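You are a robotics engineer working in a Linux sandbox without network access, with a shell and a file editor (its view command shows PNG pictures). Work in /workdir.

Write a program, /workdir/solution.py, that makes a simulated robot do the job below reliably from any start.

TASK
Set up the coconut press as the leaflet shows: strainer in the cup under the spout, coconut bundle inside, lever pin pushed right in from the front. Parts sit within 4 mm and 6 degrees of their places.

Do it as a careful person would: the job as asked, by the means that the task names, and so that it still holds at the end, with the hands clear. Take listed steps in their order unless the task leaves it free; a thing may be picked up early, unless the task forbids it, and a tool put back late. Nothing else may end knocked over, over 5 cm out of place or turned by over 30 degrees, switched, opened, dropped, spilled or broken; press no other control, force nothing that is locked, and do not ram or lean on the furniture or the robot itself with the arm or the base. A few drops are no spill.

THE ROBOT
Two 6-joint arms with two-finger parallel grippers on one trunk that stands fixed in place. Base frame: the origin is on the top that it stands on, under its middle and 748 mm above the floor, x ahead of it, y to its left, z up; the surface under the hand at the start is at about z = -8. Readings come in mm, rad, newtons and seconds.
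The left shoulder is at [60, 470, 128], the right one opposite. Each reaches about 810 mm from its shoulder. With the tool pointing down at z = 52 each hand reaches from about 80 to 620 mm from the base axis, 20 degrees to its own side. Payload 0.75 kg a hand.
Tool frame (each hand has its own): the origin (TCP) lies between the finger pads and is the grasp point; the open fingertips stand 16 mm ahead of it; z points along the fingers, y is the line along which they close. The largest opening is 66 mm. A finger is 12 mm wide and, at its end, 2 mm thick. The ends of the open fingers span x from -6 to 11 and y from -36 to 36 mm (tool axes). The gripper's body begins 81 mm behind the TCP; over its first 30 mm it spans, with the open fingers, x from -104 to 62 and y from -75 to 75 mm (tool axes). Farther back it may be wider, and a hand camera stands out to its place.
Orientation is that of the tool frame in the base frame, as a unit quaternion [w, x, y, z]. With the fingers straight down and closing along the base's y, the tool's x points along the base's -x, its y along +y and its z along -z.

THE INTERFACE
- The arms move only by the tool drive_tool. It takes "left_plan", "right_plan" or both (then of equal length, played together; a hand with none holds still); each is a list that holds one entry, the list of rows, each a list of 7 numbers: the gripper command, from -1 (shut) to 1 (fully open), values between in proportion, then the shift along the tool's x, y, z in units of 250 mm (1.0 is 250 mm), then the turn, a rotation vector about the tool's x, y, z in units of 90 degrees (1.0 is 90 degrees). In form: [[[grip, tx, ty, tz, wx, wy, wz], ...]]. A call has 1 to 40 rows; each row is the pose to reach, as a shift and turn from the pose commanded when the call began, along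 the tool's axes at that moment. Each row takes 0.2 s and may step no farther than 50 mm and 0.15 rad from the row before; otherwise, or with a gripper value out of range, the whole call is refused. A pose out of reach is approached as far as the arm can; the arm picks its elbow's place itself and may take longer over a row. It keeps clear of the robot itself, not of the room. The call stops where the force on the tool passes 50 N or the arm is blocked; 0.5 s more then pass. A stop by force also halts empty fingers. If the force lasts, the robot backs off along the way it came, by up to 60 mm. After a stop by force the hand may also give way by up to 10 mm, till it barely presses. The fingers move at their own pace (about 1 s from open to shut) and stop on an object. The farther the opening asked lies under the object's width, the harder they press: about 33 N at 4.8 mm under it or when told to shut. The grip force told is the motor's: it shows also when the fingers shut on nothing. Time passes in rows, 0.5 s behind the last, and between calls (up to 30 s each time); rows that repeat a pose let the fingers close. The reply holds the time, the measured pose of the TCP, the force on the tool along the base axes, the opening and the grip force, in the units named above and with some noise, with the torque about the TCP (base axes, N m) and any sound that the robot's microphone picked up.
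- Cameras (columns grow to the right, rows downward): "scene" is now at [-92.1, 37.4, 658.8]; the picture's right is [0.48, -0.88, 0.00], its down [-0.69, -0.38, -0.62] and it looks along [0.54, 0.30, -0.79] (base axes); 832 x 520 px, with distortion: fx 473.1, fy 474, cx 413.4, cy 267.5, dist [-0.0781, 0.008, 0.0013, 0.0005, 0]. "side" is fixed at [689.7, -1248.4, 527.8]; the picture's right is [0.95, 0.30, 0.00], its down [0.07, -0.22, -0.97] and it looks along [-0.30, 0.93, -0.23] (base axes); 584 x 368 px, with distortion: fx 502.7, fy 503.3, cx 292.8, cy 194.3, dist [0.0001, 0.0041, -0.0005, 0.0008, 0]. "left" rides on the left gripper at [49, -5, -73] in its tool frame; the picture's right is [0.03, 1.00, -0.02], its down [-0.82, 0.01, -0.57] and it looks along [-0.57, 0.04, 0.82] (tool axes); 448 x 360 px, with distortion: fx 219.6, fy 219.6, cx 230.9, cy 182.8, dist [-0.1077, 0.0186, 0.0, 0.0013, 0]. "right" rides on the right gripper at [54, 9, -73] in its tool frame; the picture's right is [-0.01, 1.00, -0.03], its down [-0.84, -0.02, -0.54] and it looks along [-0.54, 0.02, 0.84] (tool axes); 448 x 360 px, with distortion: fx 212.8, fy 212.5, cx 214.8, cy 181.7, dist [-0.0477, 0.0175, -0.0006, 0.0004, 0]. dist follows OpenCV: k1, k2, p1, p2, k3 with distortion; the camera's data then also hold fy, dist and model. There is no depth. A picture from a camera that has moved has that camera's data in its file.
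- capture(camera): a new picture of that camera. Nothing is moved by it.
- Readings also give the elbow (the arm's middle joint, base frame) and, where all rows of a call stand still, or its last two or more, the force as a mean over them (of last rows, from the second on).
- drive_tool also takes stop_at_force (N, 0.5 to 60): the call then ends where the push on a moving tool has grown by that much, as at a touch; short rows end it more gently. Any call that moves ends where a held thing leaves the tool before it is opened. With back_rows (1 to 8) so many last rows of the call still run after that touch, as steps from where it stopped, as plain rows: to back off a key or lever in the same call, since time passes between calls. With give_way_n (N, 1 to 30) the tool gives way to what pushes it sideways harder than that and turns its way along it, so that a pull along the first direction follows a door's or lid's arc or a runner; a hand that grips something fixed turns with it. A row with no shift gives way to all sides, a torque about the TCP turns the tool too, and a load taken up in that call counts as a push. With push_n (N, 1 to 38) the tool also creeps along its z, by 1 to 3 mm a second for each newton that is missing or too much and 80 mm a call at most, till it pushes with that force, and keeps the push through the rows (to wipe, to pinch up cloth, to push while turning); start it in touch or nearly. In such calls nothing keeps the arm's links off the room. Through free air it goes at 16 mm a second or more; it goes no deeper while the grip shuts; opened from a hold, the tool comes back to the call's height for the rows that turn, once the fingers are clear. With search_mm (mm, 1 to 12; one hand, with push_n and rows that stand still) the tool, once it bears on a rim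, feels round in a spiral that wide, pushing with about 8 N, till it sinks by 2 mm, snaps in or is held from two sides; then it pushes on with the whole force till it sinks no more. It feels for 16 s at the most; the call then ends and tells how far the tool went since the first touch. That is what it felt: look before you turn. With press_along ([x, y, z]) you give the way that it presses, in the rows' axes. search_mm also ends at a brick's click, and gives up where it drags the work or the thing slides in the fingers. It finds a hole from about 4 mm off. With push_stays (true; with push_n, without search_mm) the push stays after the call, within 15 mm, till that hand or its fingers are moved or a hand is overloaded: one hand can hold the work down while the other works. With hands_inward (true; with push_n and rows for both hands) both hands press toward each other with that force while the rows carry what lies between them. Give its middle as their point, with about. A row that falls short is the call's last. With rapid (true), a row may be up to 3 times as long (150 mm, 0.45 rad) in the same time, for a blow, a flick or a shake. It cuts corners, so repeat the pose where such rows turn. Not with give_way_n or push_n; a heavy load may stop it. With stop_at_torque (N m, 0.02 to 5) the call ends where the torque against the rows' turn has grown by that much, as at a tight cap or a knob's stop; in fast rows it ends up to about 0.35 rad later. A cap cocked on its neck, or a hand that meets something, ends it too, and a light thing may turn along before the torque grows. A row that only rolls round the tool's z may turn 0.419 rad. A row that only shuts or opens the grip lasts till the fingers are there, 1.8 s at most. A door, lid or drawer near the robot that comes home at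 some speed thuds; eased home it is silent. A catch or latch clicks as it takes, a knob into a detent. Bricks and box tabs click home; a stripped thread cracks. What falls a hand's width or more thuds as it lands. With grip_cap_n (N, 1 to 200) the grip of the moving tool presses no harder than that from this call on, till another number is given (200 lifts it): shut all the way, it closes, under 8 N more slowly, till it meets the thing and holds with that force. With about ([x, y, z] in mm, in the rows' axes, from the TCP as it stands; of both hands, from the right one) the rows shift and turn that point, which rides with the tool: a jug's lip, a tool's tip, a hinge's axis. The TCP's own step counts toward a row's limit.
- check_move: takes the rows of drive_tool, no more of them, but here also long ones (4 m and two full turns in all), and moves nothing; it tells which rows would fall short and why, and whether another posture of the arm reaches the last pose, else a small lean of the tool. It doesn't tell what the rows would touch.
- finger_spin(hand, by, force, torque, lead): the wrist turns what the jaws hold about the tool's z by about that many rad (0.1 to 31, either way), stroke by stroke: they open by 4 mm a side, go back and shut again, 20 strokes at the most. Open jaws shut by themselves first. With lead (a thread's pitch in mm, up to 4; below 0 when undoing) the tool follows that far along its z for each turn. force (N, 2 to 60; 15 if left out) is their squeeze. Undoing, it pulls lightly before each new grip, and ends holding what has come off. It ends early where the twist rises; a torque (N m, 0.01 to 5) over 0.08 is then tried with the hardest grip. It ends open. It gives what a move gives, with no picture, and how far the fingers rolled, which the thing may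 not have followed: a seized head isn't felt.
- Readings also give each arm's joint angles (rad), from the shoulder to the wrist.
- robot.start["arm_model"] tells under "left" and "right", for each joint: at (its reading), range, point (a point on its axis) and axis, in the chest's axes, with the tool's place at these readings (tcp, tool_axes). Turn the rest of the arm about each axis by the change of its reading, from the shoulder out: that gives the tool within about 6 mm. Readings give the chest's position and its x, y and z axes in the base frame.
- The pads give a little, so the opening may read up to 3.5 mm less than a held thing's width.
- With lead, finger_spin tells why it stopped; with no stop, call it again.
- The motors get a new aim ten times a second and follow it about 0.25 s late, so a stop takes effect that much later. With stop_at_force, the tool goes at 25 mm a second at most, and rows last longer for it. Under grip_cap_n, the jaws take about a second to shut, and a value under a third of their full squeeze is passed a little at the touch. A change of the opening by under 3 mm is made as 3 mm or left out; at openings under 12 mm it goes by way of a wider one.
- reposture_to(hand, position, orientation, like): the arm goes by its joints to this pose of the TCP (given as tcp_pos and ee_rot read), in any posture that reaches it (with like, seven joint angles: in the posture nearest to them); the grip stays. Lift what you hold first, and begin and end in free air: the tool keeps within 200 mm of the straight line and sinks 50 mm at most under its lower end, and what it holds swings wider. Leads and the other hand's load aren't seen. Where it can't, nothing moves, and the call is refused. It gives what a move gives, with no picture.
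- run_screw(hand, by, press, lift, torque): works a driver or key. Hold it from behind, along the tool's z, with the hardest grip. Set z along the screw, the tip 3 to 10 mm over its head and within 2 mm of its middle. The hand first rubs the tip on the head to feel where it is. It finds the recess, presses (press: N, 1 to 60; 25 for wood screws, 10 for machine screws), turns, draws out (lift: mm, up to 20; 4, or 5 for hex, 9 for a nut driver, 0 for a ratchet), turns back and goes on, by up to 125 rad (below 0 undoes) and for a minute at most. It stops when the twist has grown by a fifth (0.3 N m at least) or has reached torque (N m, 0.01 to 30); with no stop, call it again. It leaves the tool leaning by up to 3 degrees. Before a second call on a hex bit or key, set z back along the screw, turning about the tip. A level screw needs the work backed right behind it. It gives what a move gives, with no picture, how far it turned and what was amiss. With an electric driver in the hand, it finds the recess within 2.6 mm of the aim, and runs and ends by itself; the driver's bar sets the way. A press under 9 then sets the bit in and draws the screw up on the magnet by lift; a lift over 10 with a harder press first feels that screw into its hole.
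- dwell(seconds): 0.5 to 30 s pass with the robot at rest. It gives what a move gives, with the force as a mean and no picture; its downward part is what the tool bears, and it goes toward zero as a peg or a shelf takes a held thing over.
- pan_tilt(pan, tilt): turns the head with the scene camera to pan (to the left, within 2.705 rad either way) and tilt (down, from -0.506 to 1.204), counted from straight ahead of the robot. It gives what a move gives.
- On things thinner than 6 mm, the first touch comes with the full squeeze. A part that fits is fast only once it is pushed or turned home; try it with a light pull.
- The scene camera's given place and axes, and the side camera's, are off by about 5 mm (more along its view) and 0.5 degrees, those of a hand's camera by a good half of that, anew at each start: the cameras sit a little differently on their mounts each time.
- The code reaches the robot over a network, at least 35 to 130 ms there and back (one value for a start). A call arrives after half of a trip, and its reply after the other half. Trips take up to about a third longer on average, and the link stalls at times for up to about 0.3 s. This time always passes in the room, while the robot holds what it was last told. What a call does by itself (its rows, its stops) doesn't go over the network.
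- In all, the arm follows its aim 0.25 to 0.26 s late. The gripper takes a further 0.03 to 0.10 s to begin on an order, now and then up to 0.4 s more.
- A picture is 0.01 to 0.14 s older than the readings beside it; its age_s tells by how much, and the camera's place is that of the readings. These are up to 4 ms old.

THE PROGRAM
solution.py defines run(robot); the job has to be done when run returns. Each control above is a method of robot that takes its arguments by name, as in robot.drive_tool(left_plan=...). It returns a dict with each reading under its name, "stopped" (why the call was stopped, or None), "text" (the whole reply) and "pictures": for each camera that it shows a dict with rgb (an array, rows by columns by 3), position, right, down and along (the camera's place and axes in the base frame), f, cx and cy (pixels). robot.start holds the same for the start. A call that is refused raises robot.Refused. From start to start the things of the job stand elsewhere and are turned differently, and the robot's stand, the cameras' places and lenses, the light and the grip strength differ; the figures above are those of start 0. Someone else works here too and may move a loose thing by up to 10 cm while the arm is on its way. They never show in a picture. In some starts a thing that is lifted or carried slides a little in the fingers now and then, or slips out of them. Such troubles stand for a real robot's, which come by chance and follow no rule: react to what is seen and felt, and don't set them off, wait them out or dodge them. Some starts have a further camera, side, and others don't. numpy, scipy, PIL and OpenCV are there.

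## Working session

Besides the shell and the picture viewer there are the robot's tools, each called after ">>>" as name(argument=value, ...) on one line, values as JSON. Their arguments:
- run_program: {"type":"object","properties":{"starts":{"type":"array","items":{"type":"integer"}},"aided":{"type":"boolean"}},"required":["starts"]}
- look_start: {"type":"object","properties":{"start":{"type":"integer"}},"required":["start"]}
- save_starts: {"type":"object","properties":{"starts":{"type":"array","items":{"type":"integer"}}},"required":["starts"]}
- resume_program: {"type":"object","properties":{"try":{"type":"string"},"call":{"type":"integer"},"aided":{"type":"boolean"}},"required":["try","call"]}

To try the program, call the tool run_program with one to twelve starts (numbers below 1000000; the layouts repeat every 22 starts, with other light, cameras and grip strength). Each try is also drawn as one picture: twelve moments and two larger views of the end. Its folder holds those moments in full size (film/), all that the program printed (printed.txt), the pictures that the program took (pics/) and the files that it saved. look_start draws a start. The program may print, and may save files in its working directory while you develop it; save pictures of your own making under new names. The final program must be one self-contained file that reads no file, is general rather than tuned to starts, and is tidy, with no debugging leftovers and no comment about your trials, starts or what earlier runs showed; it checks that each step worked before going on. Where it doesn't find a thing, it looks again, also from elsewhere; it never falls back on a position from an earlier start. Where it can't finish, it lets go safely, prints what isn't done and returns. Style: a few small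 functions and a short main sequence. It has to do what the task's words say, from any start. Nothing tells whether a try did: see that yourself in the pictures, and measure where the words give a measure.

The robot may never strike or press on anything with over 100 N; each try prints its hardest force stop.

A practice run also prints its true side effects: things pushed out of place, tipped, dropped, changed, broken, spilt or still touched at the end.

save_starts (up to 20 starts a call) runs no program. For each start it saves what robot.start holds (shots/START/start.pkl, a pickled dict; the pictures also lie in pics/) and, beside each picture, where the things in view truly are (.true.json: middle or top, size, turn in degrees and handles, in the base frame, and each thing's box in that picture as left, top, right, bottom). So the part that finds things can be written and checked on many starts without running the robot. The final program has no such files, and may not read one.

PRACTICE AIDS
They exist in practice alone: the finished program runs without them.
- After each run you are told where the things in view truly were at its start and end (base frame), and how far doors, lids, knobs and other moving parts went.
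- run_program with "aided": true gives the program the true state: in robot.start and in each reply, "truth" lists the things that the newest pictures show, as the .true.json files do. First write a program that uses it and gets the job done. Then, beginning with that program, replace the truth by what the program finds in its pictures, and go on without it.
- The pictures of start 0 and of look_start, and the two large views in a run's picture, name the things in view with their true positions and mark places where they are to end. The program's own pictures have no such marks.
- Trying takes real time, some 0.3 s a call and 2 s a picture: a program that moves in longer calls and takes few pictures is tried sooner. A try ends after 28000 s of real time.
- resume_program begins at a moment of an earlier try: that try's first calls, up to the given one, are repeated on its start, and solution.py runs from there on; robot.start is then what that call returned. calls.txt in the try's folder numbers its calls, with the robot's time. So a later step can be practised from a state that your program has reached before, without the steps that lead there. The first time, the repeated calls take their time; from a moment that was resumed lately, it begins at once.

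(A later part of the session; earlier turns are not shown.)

```bash
cd /workdir; cat src/g_hand.py src/h_plan.py src/i_bench.py
```

```text
# ---------------------------------------------------------------- moving a hand

class Setback(Exception):
    """A step has not gone as it should."""


class Hand:
    """One arm. Poses and joint angles are the calibrated ones, unless they are called told."""

    def __init__(self, rig, side):
        self.rig, self.side = rig, side
        self.aim = links(side, self.told_joints - sag(self.told_joints))[2]
        self.bias, self.extra_play = np.zeros(6), np.zeros(6)
        self.grip, self.tip_error = 1.0, np.eye(4)
        self.holds, self.load = None, None

    @property
    def told_joints(self):
        return np.degrees(np.delete(self.rig.reading[self.side + "_joint angles"], 2)) * JOINT_SIGNS[self.side]

    @property
    def width(self):
        return self.rig.reading[self.side + "_gripper_width"]

    @property
    def force(self):
        return np.array(self.rig.reading[self.side + "_wrist_force"])

    @property
    def offsets(self):
        return self.rig.calibration.errors(self.side)[1]

    @property
    def base(self):
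        return shift(*self.rig.calibration.errors(self.side)[2])

    @property
    def joints(self):
        return self.told_joints + self.offsets

    @property
    def aimed_joints(self):
        return joints_for(self.side, self.aim) + self.offsets

    @property
    def tool(self):
        return self.frames(self.joints)[2]

    @property
    def held(self):
        return self.load.at(self.tool @ self.load.pose)

    def frames(self, joints):
        upper, fore, tool = self.base @ links(self.side, joints)
        return upper, fore, tool @ self.tip_error

    def joints_at(self, tool):
        return joints_for(self.side, inv(self.base) @ tool @ inv(self.tip_error))

    def joints_near(self, tool):
        return np.clip(self.joints_at(tool), *JOINT_RANGE)

    def between(self, waypoints, pace):
        """Joint angles along the waypoints, so close that the tool goes about `pace` mm from each to the next."""
        steps = []
        for start, end in itertools.pairwise(waypoints):
            tools = [links(self.side, joints)[2] for joints in np.linspace(start, end, 5)]
            moves = np.array([step_between(*pair) for pair in itertools.pairwise(tools)])
            count = int(4 * max(norm(moves[:, :3], axis=1).max(), 4.5 * norm(moves[:, 3:], axis=1).max()) / pace) + 1
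            steps += list(np.linspace(start, end, count + 1)[1:])
        return steps

    def send(self, poses, **options):
        rows = [[self.grip, *(step_between(self.aim, pose) / np.repeat([250, 90], 3)).tolist()] for pose in poses]
        try:
            reply = self.rig.reading = self.rig.robot.drive_tool(**{self.side + "_plan": [rows]}, **options)
        except self.rig.robot.Refused as refusal:
            raise Setback(f"a move of the {self.side} arm was refused: {refusal}") from refusal
        self.aim = poses[-1]
        if reply["stopped"] or "out of reach" in reply["text"]:
            self.aim, self.bias = links(self.side, self.told_joints)[2], np.zeros(6)
            self.rig.reading = self.rig.robot.dwell(seconds=1.5)
            raise Setback(f"the {self.side} arm was stopped: {reply['stopped'] or 'out of reach'}")

    def drive(self, aims, pace):
        poses = [links(self.side, joints - self.offsets)[2] for joints in self.between([self.aimed_joints, *aims], pace)]
        poses += poses[-1:]
        for first in range(0, len(poses), 24):
            self.send(poses[first:first + 24])

    def follow(self, waypoints, pace=30.0):
        """Goes through joint angles, allowing for sag and friction."""
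        way = np.clip(waypoints[-1] - [self.joints, *waypoints][-2], -1, 1)
        aims = [joints - sag(joints) + self.bias for joints in waypoints]
        self.drive([*aims[:-1], aims[-1] + way * play(waypoints[-1])], pace)

    def nudge(self, tool):
        """One step to a near pose; from how the joints follow, it learns the middle and width of their play."""
        before, wanted = self.joints, self.joints_at(tool)
        slack = np.maximum(play(wanted) + self.extra_play, 0.03)
        aim = wanted + slack * np.clip((wanted - before) / 0.1, -1, 1)
        self.drive([aim - sag(wanted) + self.bias], 8)
        trail, way = aim - self.joints, np.sign((self.joints - before).round(2))
        surprise = trail - np.where(way, way * slack, np.clip(trail, -slack, slack))
        self.bias = np.clip(self.bias + 0.4 * surprise, -1, 1)
        self.extra_play = np.clip(self.extra_play + 0.1 * surprise * np.where(way, way, np.sign(trail)), -0.25, 0.25)

    def settle(self, tool, way, within, point=PAD):
        """Nudges the tool until a point that rides with it lies on its line along `way`."""
        for _ in range(8):
            aside = np.cross(carry(tool, point) - carry(self.tool, point), way)
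            if norm(aside) < within and (abs(step_between(tool, self.tool)) < within * np.repeat([4, 1], 3)).all():
                break
            self.nudge(tool)

    def creep(self, tool, way, stride=4.0, force=24.0):
        """Feels along the line that ends at `tool`; returns how far short it is held up."""
        left, learnt = [(tool - self.tool)[:3, 3] @ way], []
        while left[-1] > 0.7 and len(left) < 20 + left[0] / 2:
            learnt.append((self.bias, self.extra_play))
            self.nudge(shift(*-way * max(left[-1] - stride, 0)) @ tool)
            left.append((tool - self.tool)[:3, 3] @ way)
            patience = 1 if -self.force @ way > force else 4
            if len(left) > patience and left[-1 - patience] - 1.5 < left[-1] < min(left) + 1.2:
                self.bias, self.extra_play = learnt[-4:][0]
                break
        return left[-1]

    def open(self, width=66.0):
        self.grip = float(min(width, 66) / 33 - 1)
        self.send([self.aim] * 2)

    def shut(self, force):
        self.grip = -1.0
        self.send([self.aim] * 8, grip_cap_n=force)


# ---------------------------------------------------------------- ways that keep clear

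def fill(block, spacing):
    spans = [np.linspace(a, b, int((b - a) / spacing) + 2) for a, b in zip(block.hull.min(0), block.hull.max(0))]
    return list(itertools.product(*spans))


FINGER_POINTS = np.vstack([FINGER.hull, FINGER.edges(None, 8)[0]])
PALM_POINTS = np.vstack([fill(block, 20) for block in PALM])
FIXTURES = [Thing([solid]) for solid in (rod(54, -10, 45), rod(38, 0, 700, turn(y=-9.7)),
                                         *[box((-150, 168), (y - 107, y + 107), (-10, 8)) for y in (470, -470)],
                                         *[rod(100, 0, 150, shift(60, y)) for y in (470, -470)])]
AREA = np.array([[-60, -380], [710, 660]])


def finger_points(width):
    one = FINGER_POINTS + [0, width / 2, 0]
    return np.vstack([one, one * [1, -1, 1]])


def least_gap(points, radii, obstacles, gap=40):
    for obstacle in obstacles:
        low, high = obstacle.hull.min(0), obstacle.hull.max(0)
        near = np.maximum(low - points, points - high).max(1) - radii < gap
        if near.any():
            gap = min(gap, (obstacle.distance(points[near]) - radii[near]).min())
    return gap


def clearance(hand, joints, width, obstacles, load=None):
    """The least gap between the arm, with what it carries, and the obstacles."""
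    frames = hand.frames(joints)
    groups = [(carry(frames[2], np.vstack([finger_points(width), *([load.wires[::2]] if load else [])])), 0),
              (carry(frames[2], PALM_POINTS), 5)]
    groups += [(carry(frames[k], np.linspace(low, high, 8)[:, None] * UP), radius + 5) for k, radius, low, high in ARM[1:]]
    points = np.vstack([group for group, _ in groups])
    radii = np.concatenate([np.full(len(group), radius) for group, radius in groups])
    return least_gap(points, radii, obstacles, min(40, (points[:, 2] - radii)[radii > 0].min() - hand.rig.table))


class Route:
    """Ways for a hand to a pose. A way bends at four points, each at a height, drawn inward and swung aside (mm)."""

    def __init__(self, hand, tool):
        self.hand, self.obstacles = hand, hand.rig.obstacles()
        self.direct = np.linspace(hand.joints, hand.joints_near(tool), 4)
        self.poses = [hand.frames(joints)[2] for joints in self.direct]
        self.ends = [(self.poses[k][:3, 3], self.gap(self.direct[k])) for k in (0, -1)]
        self.lowest = 115
        if hand.load:
            self.relief = Relief(self.obstacles, hand.rig.table, AREA)
            self.lowest = hand.tool[2, 3] - hand.held.hull[:, 2].min() + hand.rig.top_of_loose_parts() + 15

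    def gap(self, joints):
        return clearance(self.hand, joints, self.hand.width, self.obstacles, self.hand.load)

    def waypoints(self, way):
        bends = []
        for pose, (height, inward, aside) in zip(self.poses, way):
            toward = unit((SHOULDERS[self.hand.side] - pose[:3, 3]) * [1, 1, 0])
            moved = shift(*inward * toward + (max(height, self.lowest) - pose[2, 3]) * UP) @ pose
            bends.append(self.hand.joints_near(moved) + np.eye(6)[0] * aside / 7)
        return [self.direct[0], *bends, self.direct[-1]]

    def exposure(self, tools):
        """The way's length; it counts for more where the load is high up or over something."""
        rates = np.full(len(tools), 0.2)
        for k, tool in enumerate(tools if self.hand.load else []):
            points = carry(tool, self.hand.load.wires[::4])
            fall = points[:, 2].min() / 100
            rates[k] += 0.3 * fall + (1 + fall) * self.relief.under(points + 12 * unit(points - points.mean(0))).any()
        return norm(np.diff(np.array(tools)[:, :3, 3], axis=0), axis=1) @ rates[1:]

    def cost(self, way, enough):
        """The cost of a way, reckoned only until it is `enough`, and how much too close it comes to things."""
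        steps = [self.direct[0], *self.hand.between(self.waypoints(way), 20)]
        tools = [self.hand.frames(joints)[2] for joints in steps]
        exposure, shortfall = self.exposure(tools), 0
        for k in RANDOM.permutation(len(steps)):
            if exposure + 200 * shortfall >= enough:
                break
            wanted = min(22, *[gap - 2 + 0.1 * norm(tools[k][:3, 3] - place) for place, gap in self.ends])
            shortfall = max(shortfall, wanted - self.gap(steps[k]))
        return exposure + 200 * shortfall, shortfall

    def best(self):
        least, best = (np.inf, np.inf), None
        top = max(self.lowest, *[place[2] + 10 for place, _ in self.ends])
        for rise, *inward in sorted(itertools.product(range(0, 290, 35), (0, 70, 140), (0, 70, 140)), key=sum):
            way = np.c_[np.full(4, top + rise), np.linspace(*inward, 4), np.zeros(4)]
            if least[1] > 0 and (cost := self.cost(way, least[0])) < least:
                least, best = cost, way
        for _ in range(250):
            change = RANDOM.normal(size=(4, 3)) * RANDOM.choice([25, 80]) * (RANDOM.random((4, 1)) < 0.4)
            way = best + change * [[1, 0.2, 0.2], [1, 1, 1], [1, 1, 1], [1, 1, 1]]
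            if change.any() and (self.hand.load or least[1] > 0) and (cost := self.cost(way, least[0]))[0] < least[0]:
                least, best = cost, way
        if least[1] > 12:
            raise Setback(f"no free way for the {self.hand.side} arm")
        return self.waypoints(best)[1:]


def travel(hand, tool):
    hand.follow(Route(hand, tool).best(), 22 if hand.load else 30)


def tightness(room):
    return np.inf if room < -3.5 else 12 / (max(room, 1) + 1) + 6 * max(1 - room, 0)


def effort(hand, tool, width, obstacles, approach, margin=0.0):
    """How awkward it is to come to this pose from `approach` away, for things in the way and for the joints."""
    postures = [hand.joints_at(shift(*approach * share) @ tool) for share in (0, 0.5, 1)]
    spare = min(((joints - JOINT_RANGE) * [[1], [-1]]).min() for joints in postures)
    strain, crowding = tightness(spare - margin) / 2 + (postures[0][5] / 150) ** 2 + (postures[0][3] / 60) ** 2, 0
    for joints in postures:
        if np.isfinite(strain + crowding):
            crowding = max(crowding, tightness(clearance(hand, joints, width, obstacles) - margin))
    return strain + crowding


# ---------------------------------------------------------------- what stands where

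# x, y, z, yaw, pitch and roll of the tool for the first look round, and for resting out of the way.
LOOKOUTS = {"left": [(470, 500, 265, -25, -10, 0), (300, 530, 260, -60, 0, 25), (230, 400, 260, -100, -20, -15),
                     (190, 280, 260, 40, 0, 0), (190, 190, 280, -10, 30, -20), (330, 130, 305, -10, 0, 0),
                     (430, 260, 300, -100, -5, 10), (340, 340, 270, -30, -20, 0)],
            "right": [(410, -200, 290, 60, -5, 0), (400, -140, 305, 110, 15, -20), (290, -90, 305, 15, 0, 20),
                      (170, -130, 280, 100, -20, 0), (180, -150, 270, 30, 25, -10), (260, -250, 265, 50, 0, 0)]}
RESTS = {"left": (240, 640, 290, 40), "right": (270, -500, 300, 0)}
SURE = 0.33


def tool_pose(x, y, z, *angles):
    return shift(x, y, z) @ pointing(*angles)


class Rig:
    """The robot, and what it knows of the things before it."""

    def __init__(self, robot):
        self.robot, self.reading, self.calibration = robot, robot.start, Calibration()
        self.hands = {side: Hand(self, side) for side in SHOULDERS}
        self.things, self.last_seen, self.table_tints, self.failed_grasps = {}, {}, {}, []

    @property
    def size(self):
        return self.things["press"].size

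    @property
    def table(self):
        return self.calibration.table

    def mounted(self):
        """The press and the parts that are on it."""
        return ["press"] + [name for name in PARTS if name in self.things and self.things[name].hull[:, 2].min() > self.table + 12]

    def top_of_loose_parts(self):
        return max([self.table] + [thing.hull[:, 2].max() for thing in self.others("leaflet", "bottle", *self.mounted())])

    def lose(self, name):
        self.last_seen[name] = self.things.pop(name)

    def others(self, *names):
        return [thing for name, thing in self.things.items() if name not in names]

    def obstacles(self, *names):
        return FIXTURES + self.others(*names)

    def look(self, camera):
        own = self.hands.get(camera)
        view = View(camera, self.robot.capture(camera=camera)["pictures"][camera], own and own.told_joints)
        view.pose = self.calibration.correct(view)
        view.arms = [(hand, hand.told_joints, hand.width) for hand in self.hands.values()]
        self.mask(view)
        return view

    def mask(self, view):
        view.robot_solids = []
        for hand, joints, width in view.arms:
            frames = hand.frames(joints + hand.offsets)
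            view.robot_solids += fingers(frames[2], width) + ([] if hand.side == view.camera else arm_solids(frames))

    def gaze(self, place):
        """A picture by the head's camera."""
        tilt = np.arctan2(660 - place[2], np.hypot(place[0] + 110, place[1]))
        self.reading = self.robot.pan_tilt(pan=float(np.arctan2(place[1], place[0] + 110)), tilt=float(min(tilt, 1.2)))
        return self.look("scene")

    def resting(self, hand):
        return norm(hand.tool[:3, 3] - RESTS[hand.side][:3]) < 50 and not hand.holds

    def rest(self, but=None):
        for side, hand in self.hands.items():
            if hand is not but and not self.resting(hand):
                travel(hand, tool_pose(*RESTS[side]))

    def sweep(self, views, area=AREA):
        reliefs = [Relief(self.obstacles(*but), self.table, area) for but in ([], ["press", *PARTS])]
        return Sweep(views, self.table_tints, *reliefs)


def look_round(rig):
    views = []
    for side, hand in rig.hands.items():
        for lookout in LOOKOUTS[side]:
            travel(hand, tool_pose(*lookout))
            views.append(rig.look(side))
        rig.rest()
    return views + [rig.gaze((290, 250, 0)), rig.gaze((230, 0, 0))]


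def calibrate(rig, views):
    for view in views:
        rig.calibration.add(view)
    if rig.calibration.solve((30, 20, 10, 6, 4, 3, 2, 1.5, 1.2, 1, 0.7, 0.6, 0.6)) > 0.7:
        raise Setback("the pictures don't agree")
    for side, hand in rig.hands.items():
        own = [view for view in views if view.camera == side]
        errors = []
        for view in own:
            tool, view.robot_solids = hand.frames(view.joints + hand.offsets)[2], []
            tips = fit(Thing(fingers(np.eye(4), 66, FINGERTIP), tool), [view], (1, 1, 1))[0]
            errors.append(carry(inv(tool), tips.place))
        hand.tip_error = hand.tip_error @ shift(*np.median(errors, 0))
    top = np.c_[RANDOM.uniform((100, -200), (500, 550), (2000, 2)), np.full(2000, rig.table)]
    for view in views:
        rig.mask(view)
    for camera in Calibration.FIRST:
        colours = [view.sample(view.project(top[view.sees(top)])[0][None])[0] for view in views if view.camera == camera]
        rig.table_tints[camera] = np.median(tint_of(np.vstack(colours)), 0)


def find_leaflet(rig):
    """A wedge round the points that lie in the largest slanted plane."""
    points = rig.calibration.points[rig.calibration.points[:, 2] > 15]
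    triples = points[RANDOM.integers(len(points), size=(300, 3))]
    normals = unit(np.cross(triples[:, 1] - triples[:, 0], triples[:, 2] - triples[:, 0]))
    within = (abs(normals @ points.T - (normals * triples[:, 0]).sum(1)[:, None]) < 3) & normals.any(1)[:, None]
    points = points[within[within.sum(1).argmax()]]
    points = points[norm(points - np.median(points, 0), axis=1) < 330]
    normal = np.linalg.svd(points - points.mean(0), full_matrices=False)[2][2]
    normal *= np.sign(normal[2])
    pose = shift(*points.mean(0)) @ turn(z=heading(-normal))
    across = carry(inv(pose), points)[:, 1]
    sides = min(across.min() - 15, across.max() - 425), max(across.max() + 15, across.min() + 425)
    foot, top = np.array([0, 285]) + rig.table - pose[2, 3]
    lean = normal[2] / norm(normal[:2])
    return Thing([Block([(x, y, z) for x, z in ((foot * lean, foot), (top * lean, top), (top * lean + 50, foot)) for y in sides])], pose)


def confirm(rig, name, views, guesses, spread):
    """The best of some guesses once they are fitted to the pictures, if these bear it out."""
    fitted = [Guess(*fit(guess.thing, views, spread, rig.others(name)), guess.likeness) for guess in guesses]
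    return max((guess for guess in fitted if guess.support > SURE and guess.likeness > 0.08), key=lambda guess: guess.merit, default=NOTHING)


def find_standing(rig, name, sweep, sizes):
    guesses = sorted((guess for size in sizes for guess in sweep.standing(name, size)), key=lambda guess: -guess.merit)
    if found := confirm(rig, name, sweep.views, guesses[:4], (3, 3, 1.5, 0, 0, 2, 0.015 * (len(sizes) > 1))).thing:
        rig.things[name] = found
        sweep.relief.add(found)


def survey(rig):
    views = look_round(rig)
    calibrate(rig, views)
    sweep = rig.sweep(views)
    find_standing(rig, "press", sweep, (0.93, 0.97, 1.01, 1.05))
    if "press" not in rig.things:
        raise Setback("the press is not to be seen")
    rig.things["leaflet"] = find_leaflet(rig)
    sweep.relief.add(rig.things["leaflet"])
    for name in PARTS:
        find_standing(rig, name, sweep, [rig.size])
    find_standing(rig, "bottle", sweep, [1.0])


def look_at(rig, place, count=4):
    """Pictures of a place from several sides, by the nearer hand and by the head."""
    hand = min(rig.hands.values(), key=lambda hand: norm(place - SHOULDERS[hand.side]))
    rig.rest(but=hand)
    stands = [shift(*place) @ pointing(yaw, pitch) @ shift(40, 0, -distance)
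              for yaw, pitch, distance in itertools.product(range(0, 360, 30), (-15, 0, 15), (170, 230, 290))]
    stands = [tool for tool in stands if np.isfinite(effort(hand, tool, 66, rig.obstacles(), 10 * UP, 15))]
    views, visited = [], [place + 300 * UP]
    for _ in stands[:count]:
        travel(hand, max(stands, key=lambda tool: norm(visited - tool[:3, 3], axis=1).min() - 0.5 * norm(tool[:3, 3] - place)))
        hand.open()
        visited.append(hand.tool[:3, 3])
        views.append(rig.look(hand.side))
    return views + [rig.gaze(place)]


def check_press(rig, views, but=(), focus=None):
    """Measures the press anew, most exactly round `focus`; what is on it and beside it goes along."""
    group = [name for name in rig.mounted() if name not in but]
    others = rig.others(*group)
    whole = Thing([rig.things[name] for name in group])
    whole, support = track(whole, views, (1.5, 1.5, 1, 0, 0, 0.3), others, rig.things["press"].pose)
    if focus is not None:
        whole = fit(whole, views, (0.9, 0.9, 0.4), others, shift(*focus), 42)[0]
    if support > 0.7 * SURE:
        for name, thing in list(rig.things.items()):
            if whole.distance(thing.hull).min() < 40:
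                pose = whole.pose @ thing.pose
                pose[2, 3] = pose[2, 3] if name in [*group, *but] else thing.place[2]
                rig.things[name] = thing.at(pose)


def identify(rig, name, sweep, last):
    """The likeliest pose of a part, if any; upright on the table, unless another fits clearly better."""
    found = confirm(rig, name, sweep.views, sweep.standing(name, rig.size), (3, 3, 1.5, 0, 0, 2))
    if found.merit < 0.75 or name == "lever":
        guesses = sweep.tumbled(name, rig.size, last or rig.things["press"]) + [Guess(last, 0, 0.25)] * bool(last)
        other = confirm(rig, name, sweep.views, guesses, (3, 3, 3, 5, 5, 5))
        return other if other.merit > found.merit + 0.08 else found
    return found


def search(rig, name):
    """Looks for a part round where it was last seen and, unless it is plainly there, all over the table."""
    last, found = rig.last_seen.get(name), NOTHING
    if last:
        middle = last.hull.mean(0)[:2] if name != "lever" else carry(last.frame, [70, 0, 0])[:2]
        views = look_at(rig, np.r_[middle, min(last.place[2], 70)])
        check_press(rig, views)
        found = identify(rig, name, rig.sweep(views, np.clip([middle - 260, middle + 260], *AREA)), last)
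    if found.merit < 0.62:
        rig.rest()
        found = max(found, identify(rig, name, rig.sweep(look_round(rig)), last), key=lambda guess: guess.merit)
    if not found.thing:
        raise Setback(f"the {name} is not to be seen")
    rig.things[name] = found.thing
```

```bash
cd /workdir; cat src/j_task.py src/k_job.py; cat dev/hook.py dev/drop.py dev/build.sh
```

```text
# ---------------------------------------------------------------- how each part is taken and where it goes

class Part(NamedTuple):
    host: str        # what it goes onto
    seat: tuple      # its origin from the host's, in the press's axes
    depth: float     # how far it travels between first touch and release
    pinch: tuple     # where the pads take it
    width: float     # its thickness there
    slack: float     # how much wider the fingers open to let it go
    force: float     # the grip that it bears (N)


PARTS = {"cup": Part("press", (-98.3, 0, 22), 6, (0, 0, 37), 58, 10, 12),
         "strainer": Part("cup", (0, 0, 36), 12, (0, 0, 20), 59, 10, 12),
         "pan": Part("press", (0, 0, 92), 7, (0, 44.8, 16), 2.5, 10, 40),
         "disc": Part("pan", (0, 0, 4), 7, (0, 0, 10), 58, 5, 20),
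         "sleeve": Part("disc", (0, 0, 0), 12, (0, 31.5, 62), 2.2, 10, 40),
         "bundle": Part("sleeve", (0, 0, 12), 19, (0, 0, 27), 53, 8, 4),
         "plunger": Part("sleeve", (0, 0, 51.5), 23, (0, 0, 41), 32, 10, 25),
         "lever": Part("press", (-89.7, 0, 218), 29, (97, 0, 0), 22, 10, 40),
         "pin": Part("press", (100.3, -30.8, 218), 45, (-2, 0, 0), 21, 14, 40)}
ROUND = ("cup", "strainer", "disc", "sleeve", "bundle", "plunger")
SPINS = [turn(z=angle) for angle in range(0, 360, 15)]
BUNDLE_FALL = 44.5
BETWEEN_ARMS = np.array([220, 10, 0])


class Goal(NamedTuple):
    pose: np.ndarray   # where the part is let go
    way: np.ndarray    # the direction from which it comes
    depth: float
    on_press: bool
    lean: np.ndarray = np.eye(4)   # for a fallen part that can't be turned quite upright at one go


class Move(NamedTuple):
    effort: float
    hand: Hand = None
    twist: np.ndarray = None   # the part as the fingers hold it, from the part as it lies
    grip: np.ndarray = None    # the tool, from the part as the fingers hold it
    goal: Goal = None
    spin: np.ndarray = None    # the part at its goal, from the goal


def symmetries(thing, name):
    """The changes of a part's pose after which it fits the same."""
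    if name in ("lever", "pin"):
        return [turn(x=angle) for angle in range(0, 360, 15 if name == "pin" else 180)]
    if name in ("disc", "sleeve") and tilt_of(thing.pose) > 60:
        return SPINS + [shift(z=thing.solids[0].high * thing.size) @ turn(x=180) @ spin for spin in SPINS]
    return SPINS if name in ROUND else SPINS[:1]


def seat_of(rig, name):
    part, press = PARTS[name], rig.things["press"]
    seat = shift(*rig.things[part.host].place - press.place) @ press.pose @ shift(*np.multiply(part.seat, rig.size))
    return seat @ turn(z=90) if name == "pin" else seat


def goal_of(rig, name):
    seat = seat_of(rig, name)
    way = -seat[:3, 0] if name == "pin" else UP
    return Goal(shift(z=BUNDLE_FALL * rig.size * (name == "bundle")) @ seat, way, PARTS[name].depth * rig.size, True)


def lead_of(rig, name):
    """The point of a part that first meets what it goes into."""
    return np.multiply({"lever": (190, 0, -14), "pin": (58, 0, 0)}.get(name, (0, 0, 0)), rig.size)


def entered(rig, name):
    """Whether a part lies on the line along which it goes in."""
    goal = goal_of(rig, name)
    return norm(np.cross(rig.things[name].place - goal.pose[:3, 3], goal.way)) < 12


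def seated(rig, name):
    if name not in rig.things or PARTS[name].host not in rig.things:
        return False
    off = inv(seat_of(rig, name)) @ rig.things[name].pose
    slant = tilt_of(off) if name in ROUND else norm(turn_of(off)) if name != "pin" else 0
    leeway = 3 if name == "bundle" else 1
    return norm(off[:3, 3]) < 3.8 * leeway and slant < 4.5 * leeway


def opening(rig, name, slack=14):
    return min(66, PARTS[name].width * rig.size + slack)


def grips(rig, name, square):
    """Ways to take a part: the drawback, the tool's pose from the part's, and how the closing fingers move the part.

    Beside something the fingers may lean, stand aside or take it higher; leaning, they don't hold it `square`.
    """
    pinch = np.array(PARTS[name].pinch)
    holds = [(0, shift(*pinch * [1, side, 1] * rig.size)) for side in {1, -1 if pinch[1] else 1}]
    pitches, dodges = (0, 12, -12, 24, -24, 35, -35, 45, -45), [(0, 0, 0)]
    if name == "pan":
        holds = [(0, spin @ hold) for _, hold in holds for spin in SPINS if (spin @ hold)[0, 3] > -35]
    elif name == "lever":
        holds = [(abs(x) / 10 + abs(roll) / 20, shift(x) @ holds[0][1] @ turn(x=roll)) for x in (0, -24, 24, 48) for roll in (0, 90)]
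        pitches, dodges = pitches[:5], dodges + [(0, 3, 7)] + ([] if square else [(7, 3, 8), (14, 2, 7), (21, 1, 5)])
    elif name in ROUND and name != "sleeve" and not square:
        pitches += tuple(pitch * side for pitch in (55, 65, 80, 95, 120, 140) for side in (1, -1))
        dodges += [(0, 0, -5)]
    elif name == "pin":
        holds += [] if square else [(0.5, holds[0][1] @ turn(z=180))]
        pitches, dodges = (25, 15, 35) if square else pitches, dodges + [(0, 3, 2), (0, 5, 4)]
    dodges = {(lean * side, aside * side, higher) for lean, aside, higher in dodges for side in (1, -1)}
    ways = []
    for (drawback, hold), pitch, (lean, aside, higher) in itertools.product(holds, pitches, dodges):
        slant, shallow = abs(pitch - pitches[0]), 6 * (name == "sleeve" and abs(pitch) > 30)
        ways.append((drawback + min((slant / 17) ** 2, slant / 6) + (lean / 10) ** 2 + abs(higher) / 4,
                     hold @ shift(z=higher + shallow) @ pointing(0, pitch, lean) @ shift(*-PAD), shift(y=-aside)))
    return sorted(ways, key=lambda way: way[0])


def delivery(rig, name, thing, hand, grip, goal):
    """The effort of bringing a part to its goal with this grip, and the easiest of its like poses there."""
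    width, obstacles, approach = opening(rig, name, 2), rig.obstacles(name), (goal.depth + 25) * goal.way
    spins = [spin @ goal.lean for spin in symmetries(thing.at(goal.pose), name)]
    return min(((effort(hand, goal.pose @ spin @ grip, width, obstacles, approach), spin) for spin in spins), key=lambda choice: choice[0])


def plan(rig, name, thing, goal):
    """The easiest move of a part to a goal."""
    best, width = Move(np.inf), opening(rig, name)
    for (drawback, grip, slide), hand in itertools.product(grips(rig, name, goal.on_press), rig.hands.values()):
        giving, given = 0, None
        for twist in (spin @ slide for spin in symmetries(thing, name)):
            tool = thing.pose @ twist @ grip
            too_low = carry(tool, finger_points(width))[:, 2].min() < thing.hull[:, 2].min()
            if tool[2, 2] < -0.45 and not too_low and drawback + giving + 1 < best.effort:
                total = drawback + effort(hand, tool, width, rig.obstacles(name), -50 * tool[:3, 2])
                total += 6 * sum(other is hand and norm(step_between(tool, failed)) < 22 for other, failed in rig.failed_grasps)
                if total < best.effort:
                    giving, given = (giving, given) if giving else delivery(rig, name, thing, hand, grip, goal)
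                    best = min(best, Move(total + giving, hand, twist, grip, goal, given), key=lambda move: move.effort)
    return best


def free_spots(rig, name, near):
    """Goals on the table with room round them, the nearest first."""
    thing = Thing(SHAPES[name], size=rig.size)
    places = np.array(list(itertools.product(range(100, 460, 20), range(-120, 560, 20), [rig.table - thing.hull[:, 2].min()])))
    offered = [1000 * UP]
    for place in places[np.argsort(norm(places - near, axis=1))]:
        for yaw in ([0] if name in ROUND else [0, 90, 45, -90]) if norm(offered - place, axis=1).min() > 50 else []:
            pose = shift(*place) @ turn(z=yaw - 90 * (name != "pin"))
            if least_gap(carry(pose, thing.wires), np.zeros(len(thing.wires)), rig.obstacles(name)) > 28:
                offered.append(place)
                yield Goal(pose, UP, 2, False)


def next_move(rig, name):
    """The move to the part's seat if that is easy, else to a spot on the table from which it is."""
    thing, seat = rig.things[name], goal_of(rig, name)
    best = plan(rig, name, thing, seat)
    for patience, spot in zip(range(12, 60, 4), free_spots(rig, name, BETWEEN_ARMS)):
        if best.effort < patience:
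            break
        move = plan(rig, name, thing, spot)
        if move.effort + 5 < best.effort:
            move = move._replace(effort=move.effort + plan(rig, name, thing.at(spot.pose), seat).effort + 3)
            best = min(best, move, key=lambda move: move.effort)
    return best if best.hand else righting(rig, name)


def righting(rig, name):
    """The move that puts a fallen part down as nearly upright as may be."""
    for angle in (28, -28, 60, -60, 85, -85) if name in ROUND else ():
        lean = shift(z=-Thing(SHAPES[name], turn(y=angle), rig.size).hull[:, 2].min()) @ turn(y=angle)
        for spot in itertools.islice(free_spots(rig, name, rig.things[name].place), 6):
            if (move := plan(rig, name, rig.things[name], spot._replace(lean=lean))).hand:
                return move
    rig.lose(name)
    raise Setback(f"the {name} can't be taken as it lies")


# ---------------------------------------------------------------- the job

PECKS = {None: [(0, 0), (0, 0), (1.3, 0), (-1.3, 0), (0, 1.3), (0, -1.3), *itertools.product((1.6, -1.6), repeat=2)],
         "lever": [(0, 0), (1, 0), (-1, 0), (0, 0), (2, 0), (-2, 0)]}
LAST_PUSH = {"lever": (-4, 6), "pin": (-2, 4)}  # from where to where, along the part, it is pushed home
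# How far a part may have given way in the fingers, as far as one picture tells.
GIVE = {None: (2, 0.5, 2, 1.5, 4, 1.5), "pin": (2, 0.5, 2, 6, 4, 1.5), "lever": (0.6, 0.5, 2, 0, 4, 1.5), "bundle": (0.6, 0.5, 2)}


def check_part(rig, name, view, spread):
    """Measures a part that should lie where it is known to."""
    freedom = {"bundle": (1, 1, 0, 0, 0, 0), "lever": (1.5, 1, 1, 0, 1, 1)}.get(name, (1, 1, 1, 1, 1, name not in ROUND))
    thing, support = track(rig.things[name], [view], np.multiply(spread, freedom), rig.others(name))
    if support < SURE * (0.7 if name == "bundle" else 1):
        rig.lose(name)
        raise Setback(f"the {name} is not where it should be")
    rig.things[name] = thing


def withdraw(hand, width):
    hand.open(width)
    back = -hand.tool[:3, 2]
    hand.creep(shift(*25 * back) @ hand.tool, back, 9)
    hand.follow([hand.joints_near(shift(*15 * back) @ hand.tool)])
    hand.open()


def let_go(rig, hand):
    name = hand.holds
    rig.things[name], hand.holds, hand.load = hand.held, None, None
    withdraw(hand, opening(rig, name, PARTS[name].slack))


def check_load(rig, hand):
    """Measures how the part lies in the fingers; returns the picture."""
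    name, view = hand.holds, rig.look(hand.side)
    pivot = hand.tool @ shift(*PAD) @ turn(y=-heading(hand.load.pose[::2, 0]))
    held, support = track(hand.held, [view], GIVE.get(name, GIVE[None]), rig.others(), pivot)
    width, seen = PARTS[name].width * rig.size, support > 0.6 * SURE
    if hand.width < 0.8 * width - 1 or (width < 6 and not seen):
        let_go(rig, hand)
        rig.lose(name)
        raise Setback(f"the {name} is not in the fingers")
    if seen:
        hand.load = held.at(inv(hand.tool) @ held.pose)
    view.robot_solids.append(hand.held)
    return view


def check_mouth(rig, name, view):
    goal = goal_of(rig, name)
    check_press(rig, [view], focus=carry(goal.pose, lead_of(rig, name)) + goal.depth * goal.way)


def reach_round(rig, name, move):
    """Brings the open fingers round a part, looking twice on the way."""
    def grasp():
        return rig.things[name].pose @ move.twist @ move.grip

    hand = move.hand
    rig.failed_grasps.append((hand, grasp()))
    travel(hand, grasp() @ shift(z=-50))
    hand.open()
    check_part(rig, name, rig.look(hand.side), (2.5, 2.5, 1.2, 0, 0, 1.5))
    hand.open(opening(rig, name))
    hand.follow([hand.joints_near(grasp() @ shift(z=-25))], 12)
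    hand.settle(grasp() @ shift(z=-25), grasp()[:3, 2], 0.8)
    check_part(rig, name, rig.look(hand.side), (1, 1, 0.5, 0, 0, 0.5))
    if hand.creep(grasp(), grasp()[:3, 2], 6) > 3:
        withdraw(hand, opening(rig, name))
        rig.lose(name)
        raise Setback(f"the fingers don't get round the {name}")
    rig.failed_grasps.pop()


def take(rig, name, move):
    hand = move.hand
    rig.rest(but=hand)
    if name == "lever" and move.goal.on_press:  # it will hide the cheeks, so these are sighted first
        travel(hand, shift(z=move.goal.depth + 12) @ move.goal.pose @ move.spin @ move.grip)
        check_mouth(rig, name, rig.look(hand.side))
    reach_round(rig, name, move)
    way_out = goal_of(rig, name).way if entered(rig, name) else UP
    thing = rig.things.pop(name)
    hand.holds, hand.load = name, thing.at(inv(hand.tool) @ thing.pose @ move.twist)
    hand.shut(PARTS[name].force)
    hand.follow([hand.joints_near(shift(*45 * way_out) @ hand.tool)], 10)
    check_load(rig, hand)


class Insertion:
    """Brings the part that a hand holds along the last stretch to its goal."""

    def __init__(self, hand, goal, spin):
        self.rig, self.hand, self.name, self.goal, self.spin = hand.rig, hand, hand.holds, goal, spin
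        self.lead = lead_of(self.rig, self.name)
        self.short, self.home = LAST_PUSH.get(self.name, (0, 0)) if goal.on_press else (0, 0)

    def pose(self, back, aside=(0, 0)):
        sideways, way = self.goal.pose[:3, 1], self.goal.way
        return shift(*back * way + np.array(aside) @ [sideways, np.cross(sideways, way)]) @ self.goal.pose @ shift(self.short) @ self.spin

    def tool(self, back, aside=(0, 0)):
        return self.pose(back, aside) @ inv(self.hand.load.pose)

    def sight(self):
        """Measures the part and, unless it hides it, its place."""
        view = check_load(self.rig, self.hand)
        if self.goal.on_press and self.name != "lever":
            check_mouth(self.rig, self.name, view)
            self.goal = goal_of(self.rig, self.name)

    def lag(self, back):
        return (carry(self.hand.held.pose, self.lead) - carry(self.pose(back), self.lead)) @ self.goal.way

    def ease_in(self, aside):
        """Whether the part goes in; one that is held up may give way in the fingers, so it is looked at too."""
        self.sight()
        self.hand.settle(self.tool(self.goal.depth + 4, aside), self.goal.way, 0.45, carry(self.hand.load.pose, self.lead))
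        for back in (self.goal.depth - 9, 0) if self.short else (0,):
            left = self.hand.creep(self.tool(back, aside), -self.goal.way)
            check_load(self.rig, self.hand)
            if self.goal.on_press and (left > 3.2 or self.lag(back) > 4.5):
                return False
        if self.short:
            along = self.goal.pose[:3, 0]
            left = self.hand.creep(shift(*(self.home - self.short) * along) @ self.tool(0, aside), along, 3, force=36)
            if self.name == "lever":  # the push swings it aside
                self.hand.settle(shift(*(self.home - self.short - left - 0.7) * along) @ self.tool(0, np.multiply(aside, 0.5)), UP, 0.6)
        return True

    def run(self):
        """Whether the part has gone in; where it is held up, it is tried again a little to the side."""
        travel(self.hand, self.tool(self.goal.depth + 25))
        self.sight()
        self.hand.settle(self.tool(self.goal.depth + 12), self.goal.way, 1.3)
        for aside in PECKS.get(self.name, PECKS[None]):
            if self.ease_in(aside):
                return True
            self.hand.creep(shift(*-self.goal.way * self.lag(self.goal.depth + 8)) @ self.hand.tool, self.goal.way, 9)
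        self.hand.follow([self.hand.joints_near(self.tool(self.goal.depth + 25))], 10)
        return False


def fits_in_hand(rig, hand, goal):
    """The effort of bringing what the hand holds to a goal, and the easiest of its like poses there."""
    if goal.on_press and hand.holds == "lever" and hand.width > abs(hand.load.pose[1, 1:3]).round() @ (22, 28) * rig.size + 0.7:
        return np.inf, None
    return delivery(rig, hand.holds, hand.load, hand, inv(hand.load.pose), goal)


def put(rig, hand, goal):
    name = hand.holds
    awkward, spin = fits_in_hand(rig, hand, goal)
    if np.isinf(awkward):
        raise Setback(f"the {name} can't be brought in as it is held")
    if not Insertion(hand, goal, spin).run():
        set_down(rig, hand)
        if before := dict(itertools.pairwise(reversed(PARTS))).get(name):
            rig.lose(before)
        raise Setback(f"the {name} is held up short of its place")
    let_go(rig, hand)
    if goal.on_press:
        check_seat(rig, name, rig.look(hand.side))
    else:
        rig.things[name] = rig.things[name].at(goal.pose)
        check_part(rig, name, rig.look(hand.side), (2.5, 2.5, 0, 0, 0, 1.5))


def check_seat(rig, name, view):
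    """Measures a part that was just put in, and what it went onto."""
    if name in ("bundle", "lever"):
        rig.things[name] = rig.things[name].at(seat_of(rig, name))
    hosts = {PARTS[name].host} & {"pan", "sleeve"}
    check_press(rig, [view], but=[name, *hosts])
    for host in hosts:
        check_part(rig, host, view, (1, 1, 0.3, 0, 0, 0.5))
    check_part(rig, name, view, {"pin": (2, 1, 1, 15, 1, 1), "lever": (0, 2, 0.3, 0, 0, 1.5)}.get(name, [1.5] * 6))
    if seated(rig, name) and name not in ("bundle", "lever", "pin"):
        thing = rig.things[name]
        rig.things[name] = thing.at(shift(*thing.place[:2], seat_of(rig, name)[2, 3]) @ turn(z=heading(thing.pose[:, 0])))
        check_part(rig, name, view, (1, 1, 0, 0, 0, 0.5))


def off_centre(rig, name):
    return (rig.things[name].place - rig.things["press"].place) * [1, 1, 0]


def centre_bundle(rig):
    """The bundle may land against the sleeve's wall; the sleeve is slid within its play to push it back."""
    for _ in range(2):
        sleeve, off = rig.things["sleeve"], off_centre(rig, "bundle")
        if norm(off) < 3 and norm(off_centre(rig, "sleeve")) < 2:
            return
        move = plan(rig, "sleeve", sleeve, Goal(sleeve.pose, UP, 0, True))
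        if hand := move.hand:
            reach_round(rig, "sleeve", move)
            slide = shift(*-1.1 * unit(off) - off_centre(rig, "sleeve"))
            sleeve = rig.things["sleeve"] = sleeve.at(slide @ rig.things["sleeve"].pose)
            try:
                hand.shut(PARTS["sleeve"].force)
                hand.settle(sleeve.pose @ move.twist @ move.grip, UP, 0.6)
            finally:
                withdraw(hand, opening(rig, "sleeve"))
            check_seat(rig, "bundle", rig.look(hand.side))


def set_down(rig, hand):
    """Puts what the hand holds onto a free spot of the table."""
    for spot in itertools.islice(free_spots(rig, hand.holds, hand.held.place), 60):
        if fits_in_hand(rig, hand, spot)[0] < 6:
            return put(rig, hand, spot)
    raise Setback(f"there is no room to put the {hand.holds} down")


def missing(rig):
    return [name for name in PARTS if not seated(rig, name)]


def advance(rig, name):
    """One step toward getting a part into its place."""
    if hand := next((hand for hand in rig.hands.values() if hand.holds), None):
        check_load(rig, hand)
        if hand.holds == name and np.isfinite(fits_in_hand(rig, hand, goal_of(rig, name))[0]):
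            put(rig, hand, goal_of(rig, name))
        else:
            set_down(rig, hand)
    elif name not in rig.things:
        search(rig, name)
    else:
        move = next_move(rig, name)
        take(rig, name, move)
        put(rig, move.hand, goal_of(rig, name) if move.goal.on_press else move.goal)
    if name == "bundle" and seated(rig, name):
        centre_bundle(rig)


def persist(step, done, tries):
    """Repeats a step until it is done."""
    for _ in range(tries):
        if not done():
            try:
                step()
            except Setback as setback:
                print("Setback:", setback)
    return done()


def clear_hands(rig):
    for hand in rig.hands.values():
        if hand.holds:
            set_down(rig, hand)
    rig.rest()


def run(robot):
    rig = Rig(robot)
    if persist(lambda: survey(rig), lambda: "press" in rig.things, 3):
        persist(lambda: advance(rig, missing(rig)[0]), lambda: not missing(rig), 45)
    persist(lambda: clear_hands(rig), lambda: all(rig.resting(hand) for hand in rig.hands.values()), 3)
    if undone := missing(rig):
        print("Not done: these parts are not in their places:", ", ".join(undone))


# ======== development hook (not part of the final program)
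import pickle,time,traceback,sys
np.set_printoptions(precision=1,suppress=True,linewidth=200)
_S={'rig':None,'n':0,'calls':0,'t0':time.process_time()}; _log=open('dev.txt','w'); _pk=open('fits.pkl','wb')
def dbg(*a):
    g=_S['rig']; print('[%d %.0fs]'%(_S['calls'],time.process_time()-_S['t0']),*a,file=_log,flush=True)
def _name(t): return next((k for k,v in SHAPES.items() if v is t.solids),'tips' if isinstance(t.solids[0],Block) else 'whole')
def _flat(t): return [(_name(x),t.pose@x.pose,x.size) for x in t.solids] if _name(t)=='whole' else [(_name(t),t.pose,t.size)]
def _wrap(obj,key,after=None,before=None):
    old=obj[key] if isinstance(obj,dict) else getattr(obj,key)
    def new(*a,**k):
        if before: before(*a,**k)
        r=old(*a,**k)
        if after: after(r,*a,**k)
        return r
    obj.__setitem__(key,new) if isinstance(obj,dict) else setattr(obj,key,new)
def _fit(r,thing,views,spread,others=(),pivot=None):
    if _name(thing)=='tips': return
    pv=thing.pose if pivot is None else pivot
    if len(views)<7:
        _S['n']+=1; pickle.dump((_S['n'],_flat(thing),_flat(r[0]),r[1],spread,pv,[x for o in others if isinstance(o,Thing) and _name(o) in SHAPES for x in _flat(o)],[(v.camera,v.picture,v.pose,[(h.side,h.frames(j+h.offsets),w) for h,j,w in v.arms]) for v in views]),_pk); _pk.flush()
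        dbg('  fit#%d'%_S['n'],_name(thing),'%.2f'%r[1],step_between(pv,r[0].pose@inv(thing.pose)@pv))
_wrap(globals(),'track',_fit); _wrap(globals(),'fit',lambda r,*a:len(a)==6 and _fit(r,*a[:5]))
_wrap(View,'__init__',lambda r,v,c,p,j:setattr(v,'picture',dict(p)))
_wrap(Rig,'__init__',lambda r,g,robot:_S.update(rig=g))
_wrap(Calibration,'solve',lambda r,c,t:dbg('calibration %.2f px, table %.1f'%(r,c.table),len(c.points)))
def _pv(v): return (v.camera,v.picture,v.pose,[(h.side,h.frames(j+h.offsets),w) for h,j,w in v.arms])
_wrap(globals(),'confirm',lambda r,g,n,*a:dbg('find',n,*((r.thing.place,'yaw %.0f tilt %.0f sup %.2f like %.2f'%(heading(r.thing.pose[:,0]),tilt_of(r.thing.pose),r.support,r.likeness)) if r else ('none',))))
_wrap(Rig,'sweep',lambda r,g,V,area=AREA:pickle.dump((_S.get('name'),_S.get('last'),area,[_pv(v) for v in V],_state(g)),open('sweep_%d.pkl'%_S['calls'],'wb')))
_wrap(globals(),'search',None,lambda g,n:_S.update(name=n,last=g.last_seen[n].pose if n in g.last_seen else None))
_wrap(globals(),'survey',lambda r,g:dbg('size %.3f'%g.size,[h.tip_error[:3,3] for h in g.hands.values()]))
_wrap(globals(),'advance',None,lambda g,n:_save(g,n))
_wrap(globals(),'take',None,lambda g,n,m:dbg('TAKE',n,m.hand.side,'effort %.1f'%m.effort,'seat' if m.goal.on_press else m.goal.pose[:2,3],'tilt %.0f'%(180-tilt_of(t:=g.things[n].pose@m.twist@m.grip)),m.hand.joints_at(t).round()))
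_wrap(globals(),'put',lambda r,g,h,goal:goal.on_press and dbg(n:=_S['put'],'off',step_between(seat_of(g,n),min((g.things[n].pose@(turn(z=a) if n in ROUND else turn(x=a if n=='pin' else a//180*180) if n in('pin','lever') else np.eye(4)) for a in range(360)),key=lambda p:abs(p-seat_of(g,n))[:3,:3].sum()))),lambda g,h,goal:_S.update(put=h.holds))
_wrap(Hand,'shut',lambda r,h,f:dbg('  shut',h.width,h.rig.reading[h.side+'_gripper_force']))
_wrap(Hand,'nudge',lambda r,h,t:_S.setdefault('e',[]).append('%.0f,%.0f,%.0f'%tuple(10*(h.tool-t)[:3,3])))
_wrap(Hand,'settle',lambda r,h,t,*a,**k:dbg('  settle',len(_S.pop('e',[])),(h.tool-t)[:3,3]))
_wrap(Hand,'creep',lambda r,h,t,*a,**k:dbg('  creep %.1f'%r,*_S.pop('e',[]),'F',np.array(h.rig.reading[h.side+'_wrist_force']).round()))
_wrap(Insertion,'ease_in',lambda r,i,a:r or dbg('NOTE peck',i.name))
_wrap(globals(),'let_go',None,lambda g,h:h.holds=='bundle' and dbg('bundle tool x',h.tool[:3,0]))
_wrap(globals(),'check_load',lambda r,g,h:h.holds=='bundle' and _tb(g,h.held))
_wrap(globals(),'check_part',lambda r,g,n,*a:n=='bundle' and _tb(g,g.things[n]))
def _tb(g,b):
    if 'truth' in _S: T=_S['truth']; dbg('  TB',T['coconut bundle']['centre'],'tilt',T['coconut bundle'].get('tilt'),'sleeve',T['pierced sleeve']['centre'],'mine',carry(b.frame,[0,0,20]),carry(g.things['sleeve'].frame,[0,0,37.5]))
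_wrap(globals(),'search',lambda r,g,n:'truth' in _S and dbg('truth',{k:v for k,v in _S['truth'].get(_N[n],{}).items() if k in('centre','yaw','tilt')}))
_wrap(Setback,'__init__',lambda r,e,*a:dbg('SETBACK',*a))
def _state(g):
    c=g.calibration; pk=lambda T:{k:(t.pose,t.size,None if k in SHAPES else t.solids[0].hull) for k,t in T.items()}
    return dict(cal=(c.values,c.mounts,c.points),tints=g.table_tints,things=pk(g.things),last=pk(g.last_seen),loads={k:h.load.pose for k,h in g.hands.items() if h.load},
        hands={k:{a:getattr(h,a) for a in('aim','bias','extra_play','grip','tip_error','holds')} for k,h in g.hands.items()},calls=_S['calls'])
def _save(g,tag): pickle.dump(_state(g),open('state_%d.pkl'%_S['calls'],'wb'))
def _restore(g,d):
    c=g.calibration; c.values,c.mounts,c.points=d['cal']; g.table_tints=d['tints']
    g.things,g.last_seen=[{k:Thing(SHAPES[k] if h is None else [Block(h)],p,s) for k,(p,s,h) in d.get(key,{}).items()} for key in('things','last')]
    for k,v in d['hands'].items(): g.hands[k].__dict__.update(v)
    for k,p in d.get('loads',{}).items(): g.hands[k].load=Thing(SHAPES[g.hands[k].holds],p,g.size)
    return d['calls']
class _Count:
    def __init__(s,r): s._r=r
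    def __getattr__(s,k):
        f=getattr(s._r,k)
        if k in('start','Refused'): return f
        def g(**kw):
            _S['calls']+=1; r=f(**kw)
            for l in r.get('text','').split('\n'):
                if k=='drive_tool' and not l.startswith(('t:','left','right','chest','head')) and l.strip() and 'stops so far' not in l: dbg('  TEXT',l[:250])
            if r.get('truth') and k=='capture':
                for t in r['truth']: _S.setdefault('truth',{})[t['name']]=t
            return r
        return g
_N=dict(zip(PARTS,['milk cup','milk strainer','spouted pan','drain disc','pierced sleeve','coconut bundle','plunger','press lever','pivot pin']))
def _verdict(g):
    T=_S['truth']; s=max(T['press lever']['size'])/286; P=g.things['press']
    nom=dict(cup=(-98.3,0,46),strainer=(-98.3,0,70),pan=(-21,0,103),disc=(0,0,102),sleeve=(0,0,133.5),bundle=(0,0,128),plunger=(0,0,175.2),lever=(-22.2,0,218),pin=(100.3,-8,218))
    off={k:carry(inv(P.pose),T[_N[k]]['centre'])-np.multiply(v,s) for k,v in nom.items() if _N[k] in T}
    ok=[k for k in off if norm(off[k])<9]; ref=np.mean([off[k] for k in ('cup','pan','pin','sleeve') if k in ok] or [[0,0,0]],0)
    yaw={k:(T[_N[k]]['yaw']-heading(P.pose[:,0])+180)%360-180 for k in ('pan','lever','pin') if k in off}
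    dbg('TRUE',*['%s(%.1f,%.1f,%.1f%s%s)'%(k[:4],*(v-ref),' y%.0f'%yaw[k] if k in yaw else '',' t%.0f'%T[_N[k]]['tilt'] if T[_N[k]].get('tilt') and k!='pin' else '') for k,v in off.items()])
    bad=[k for k in nom if k not in off or norm(off[k]-ref)>4 or abs(yaw.get(k,0))>6 or (k!='pin' and T[_N[k]].get('tilt',0)>6)]
    dbg('NOTE','BAD '+' '.join(bad) if bad else 'OK','worst %.1f %s'%max((norm(v-ref),k) for k,v in off.items()))
_run=run
def run(robot):
    try: _run(_Count(robot))
    except Exception: dbg('CRASH',' | '.join(l.strip() for l in traceback.format_exc().split('\n') if l.strip() and not set(l.strip())<=set('~^') and 'old(' not in l and 'File' not in l)[-400:])
    g=_S['rig']; dbg('END'); _save(g,'end')
    if 'truth' in _S and 'press' in g.things: g.gaze(g.things['press'].place); _verdict(g)

# dev only: lets go of some parts in mid-carry, as a slip would
_drive=Hand.drive
def _dropping(h,aims,pace):
    if 'drops' not in _S:
        _S['rng']=np.random.default_rng(int(os.getcwd().split('start')[-1])); _S['drops']=list(_S['rng'].choice(DROPS,min(len(DROPS),NDROPS),replace=False))
    if h.holds in _S['drops'] and pace==22:
        _S['drops'].remove(h.holds)
        poses=[links(h.side,j-h.offsets)[2] for j in h.between([h.aimed_joints,*aims],pace)]
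        k=min(int(_S['rng'].random()*.8*len(poses)),30); poses=poses[:k+3]
        rows=[[-1.0 if i<k else min(1,(h.width+12)/33-1),*(step_between(h.aim,p)/np.repeat([250,90],3)).tolist()] for i,p in enumerate(poses)]
        h.rig.robot.drive_tool(**{h.side+'_plan':[rows]}); h.aim=poses[-1]; h.send([h.aim]*8)
        dbg('NOTE DROP',h.holds,h.held.place.round()); raise Setback('dropped')
    _drive(h,aims,pace)
Hand.drive=_dropping
import os
def _stuck(g,n):
    _S['tries']=_S.get('tries',[])+[n]
    if _S['tries'].count(n)>8: 1/0
_wrap(globals(),'advance',None,_stuck)
DROPS=list(PARTS); NDROPS=4
#!/bin/bash
# [STOP=part] build.sh [state.pkl] : solution.py with the dev hook; with a state file, for resume_program
cd /workdir; cat src/*.py dev/hook.py > solution.py
[ -n "$1" ] && printf '\ndef survey(g): _S["calls"]=_restore(g,pickle.load(open("%s","rb")))\n' "$(realpath $1)" >> solution.py
[ -n "$STOP" ] && printf '\n_wrap(globals(),"advance",None,lambda g,n:n=="%s" and 1/0)\n' $STOP >> solution.py
[ -n "$EXTRA" ] && cat $EXTRA >> solution.py
python -m py_compile solution.py
```

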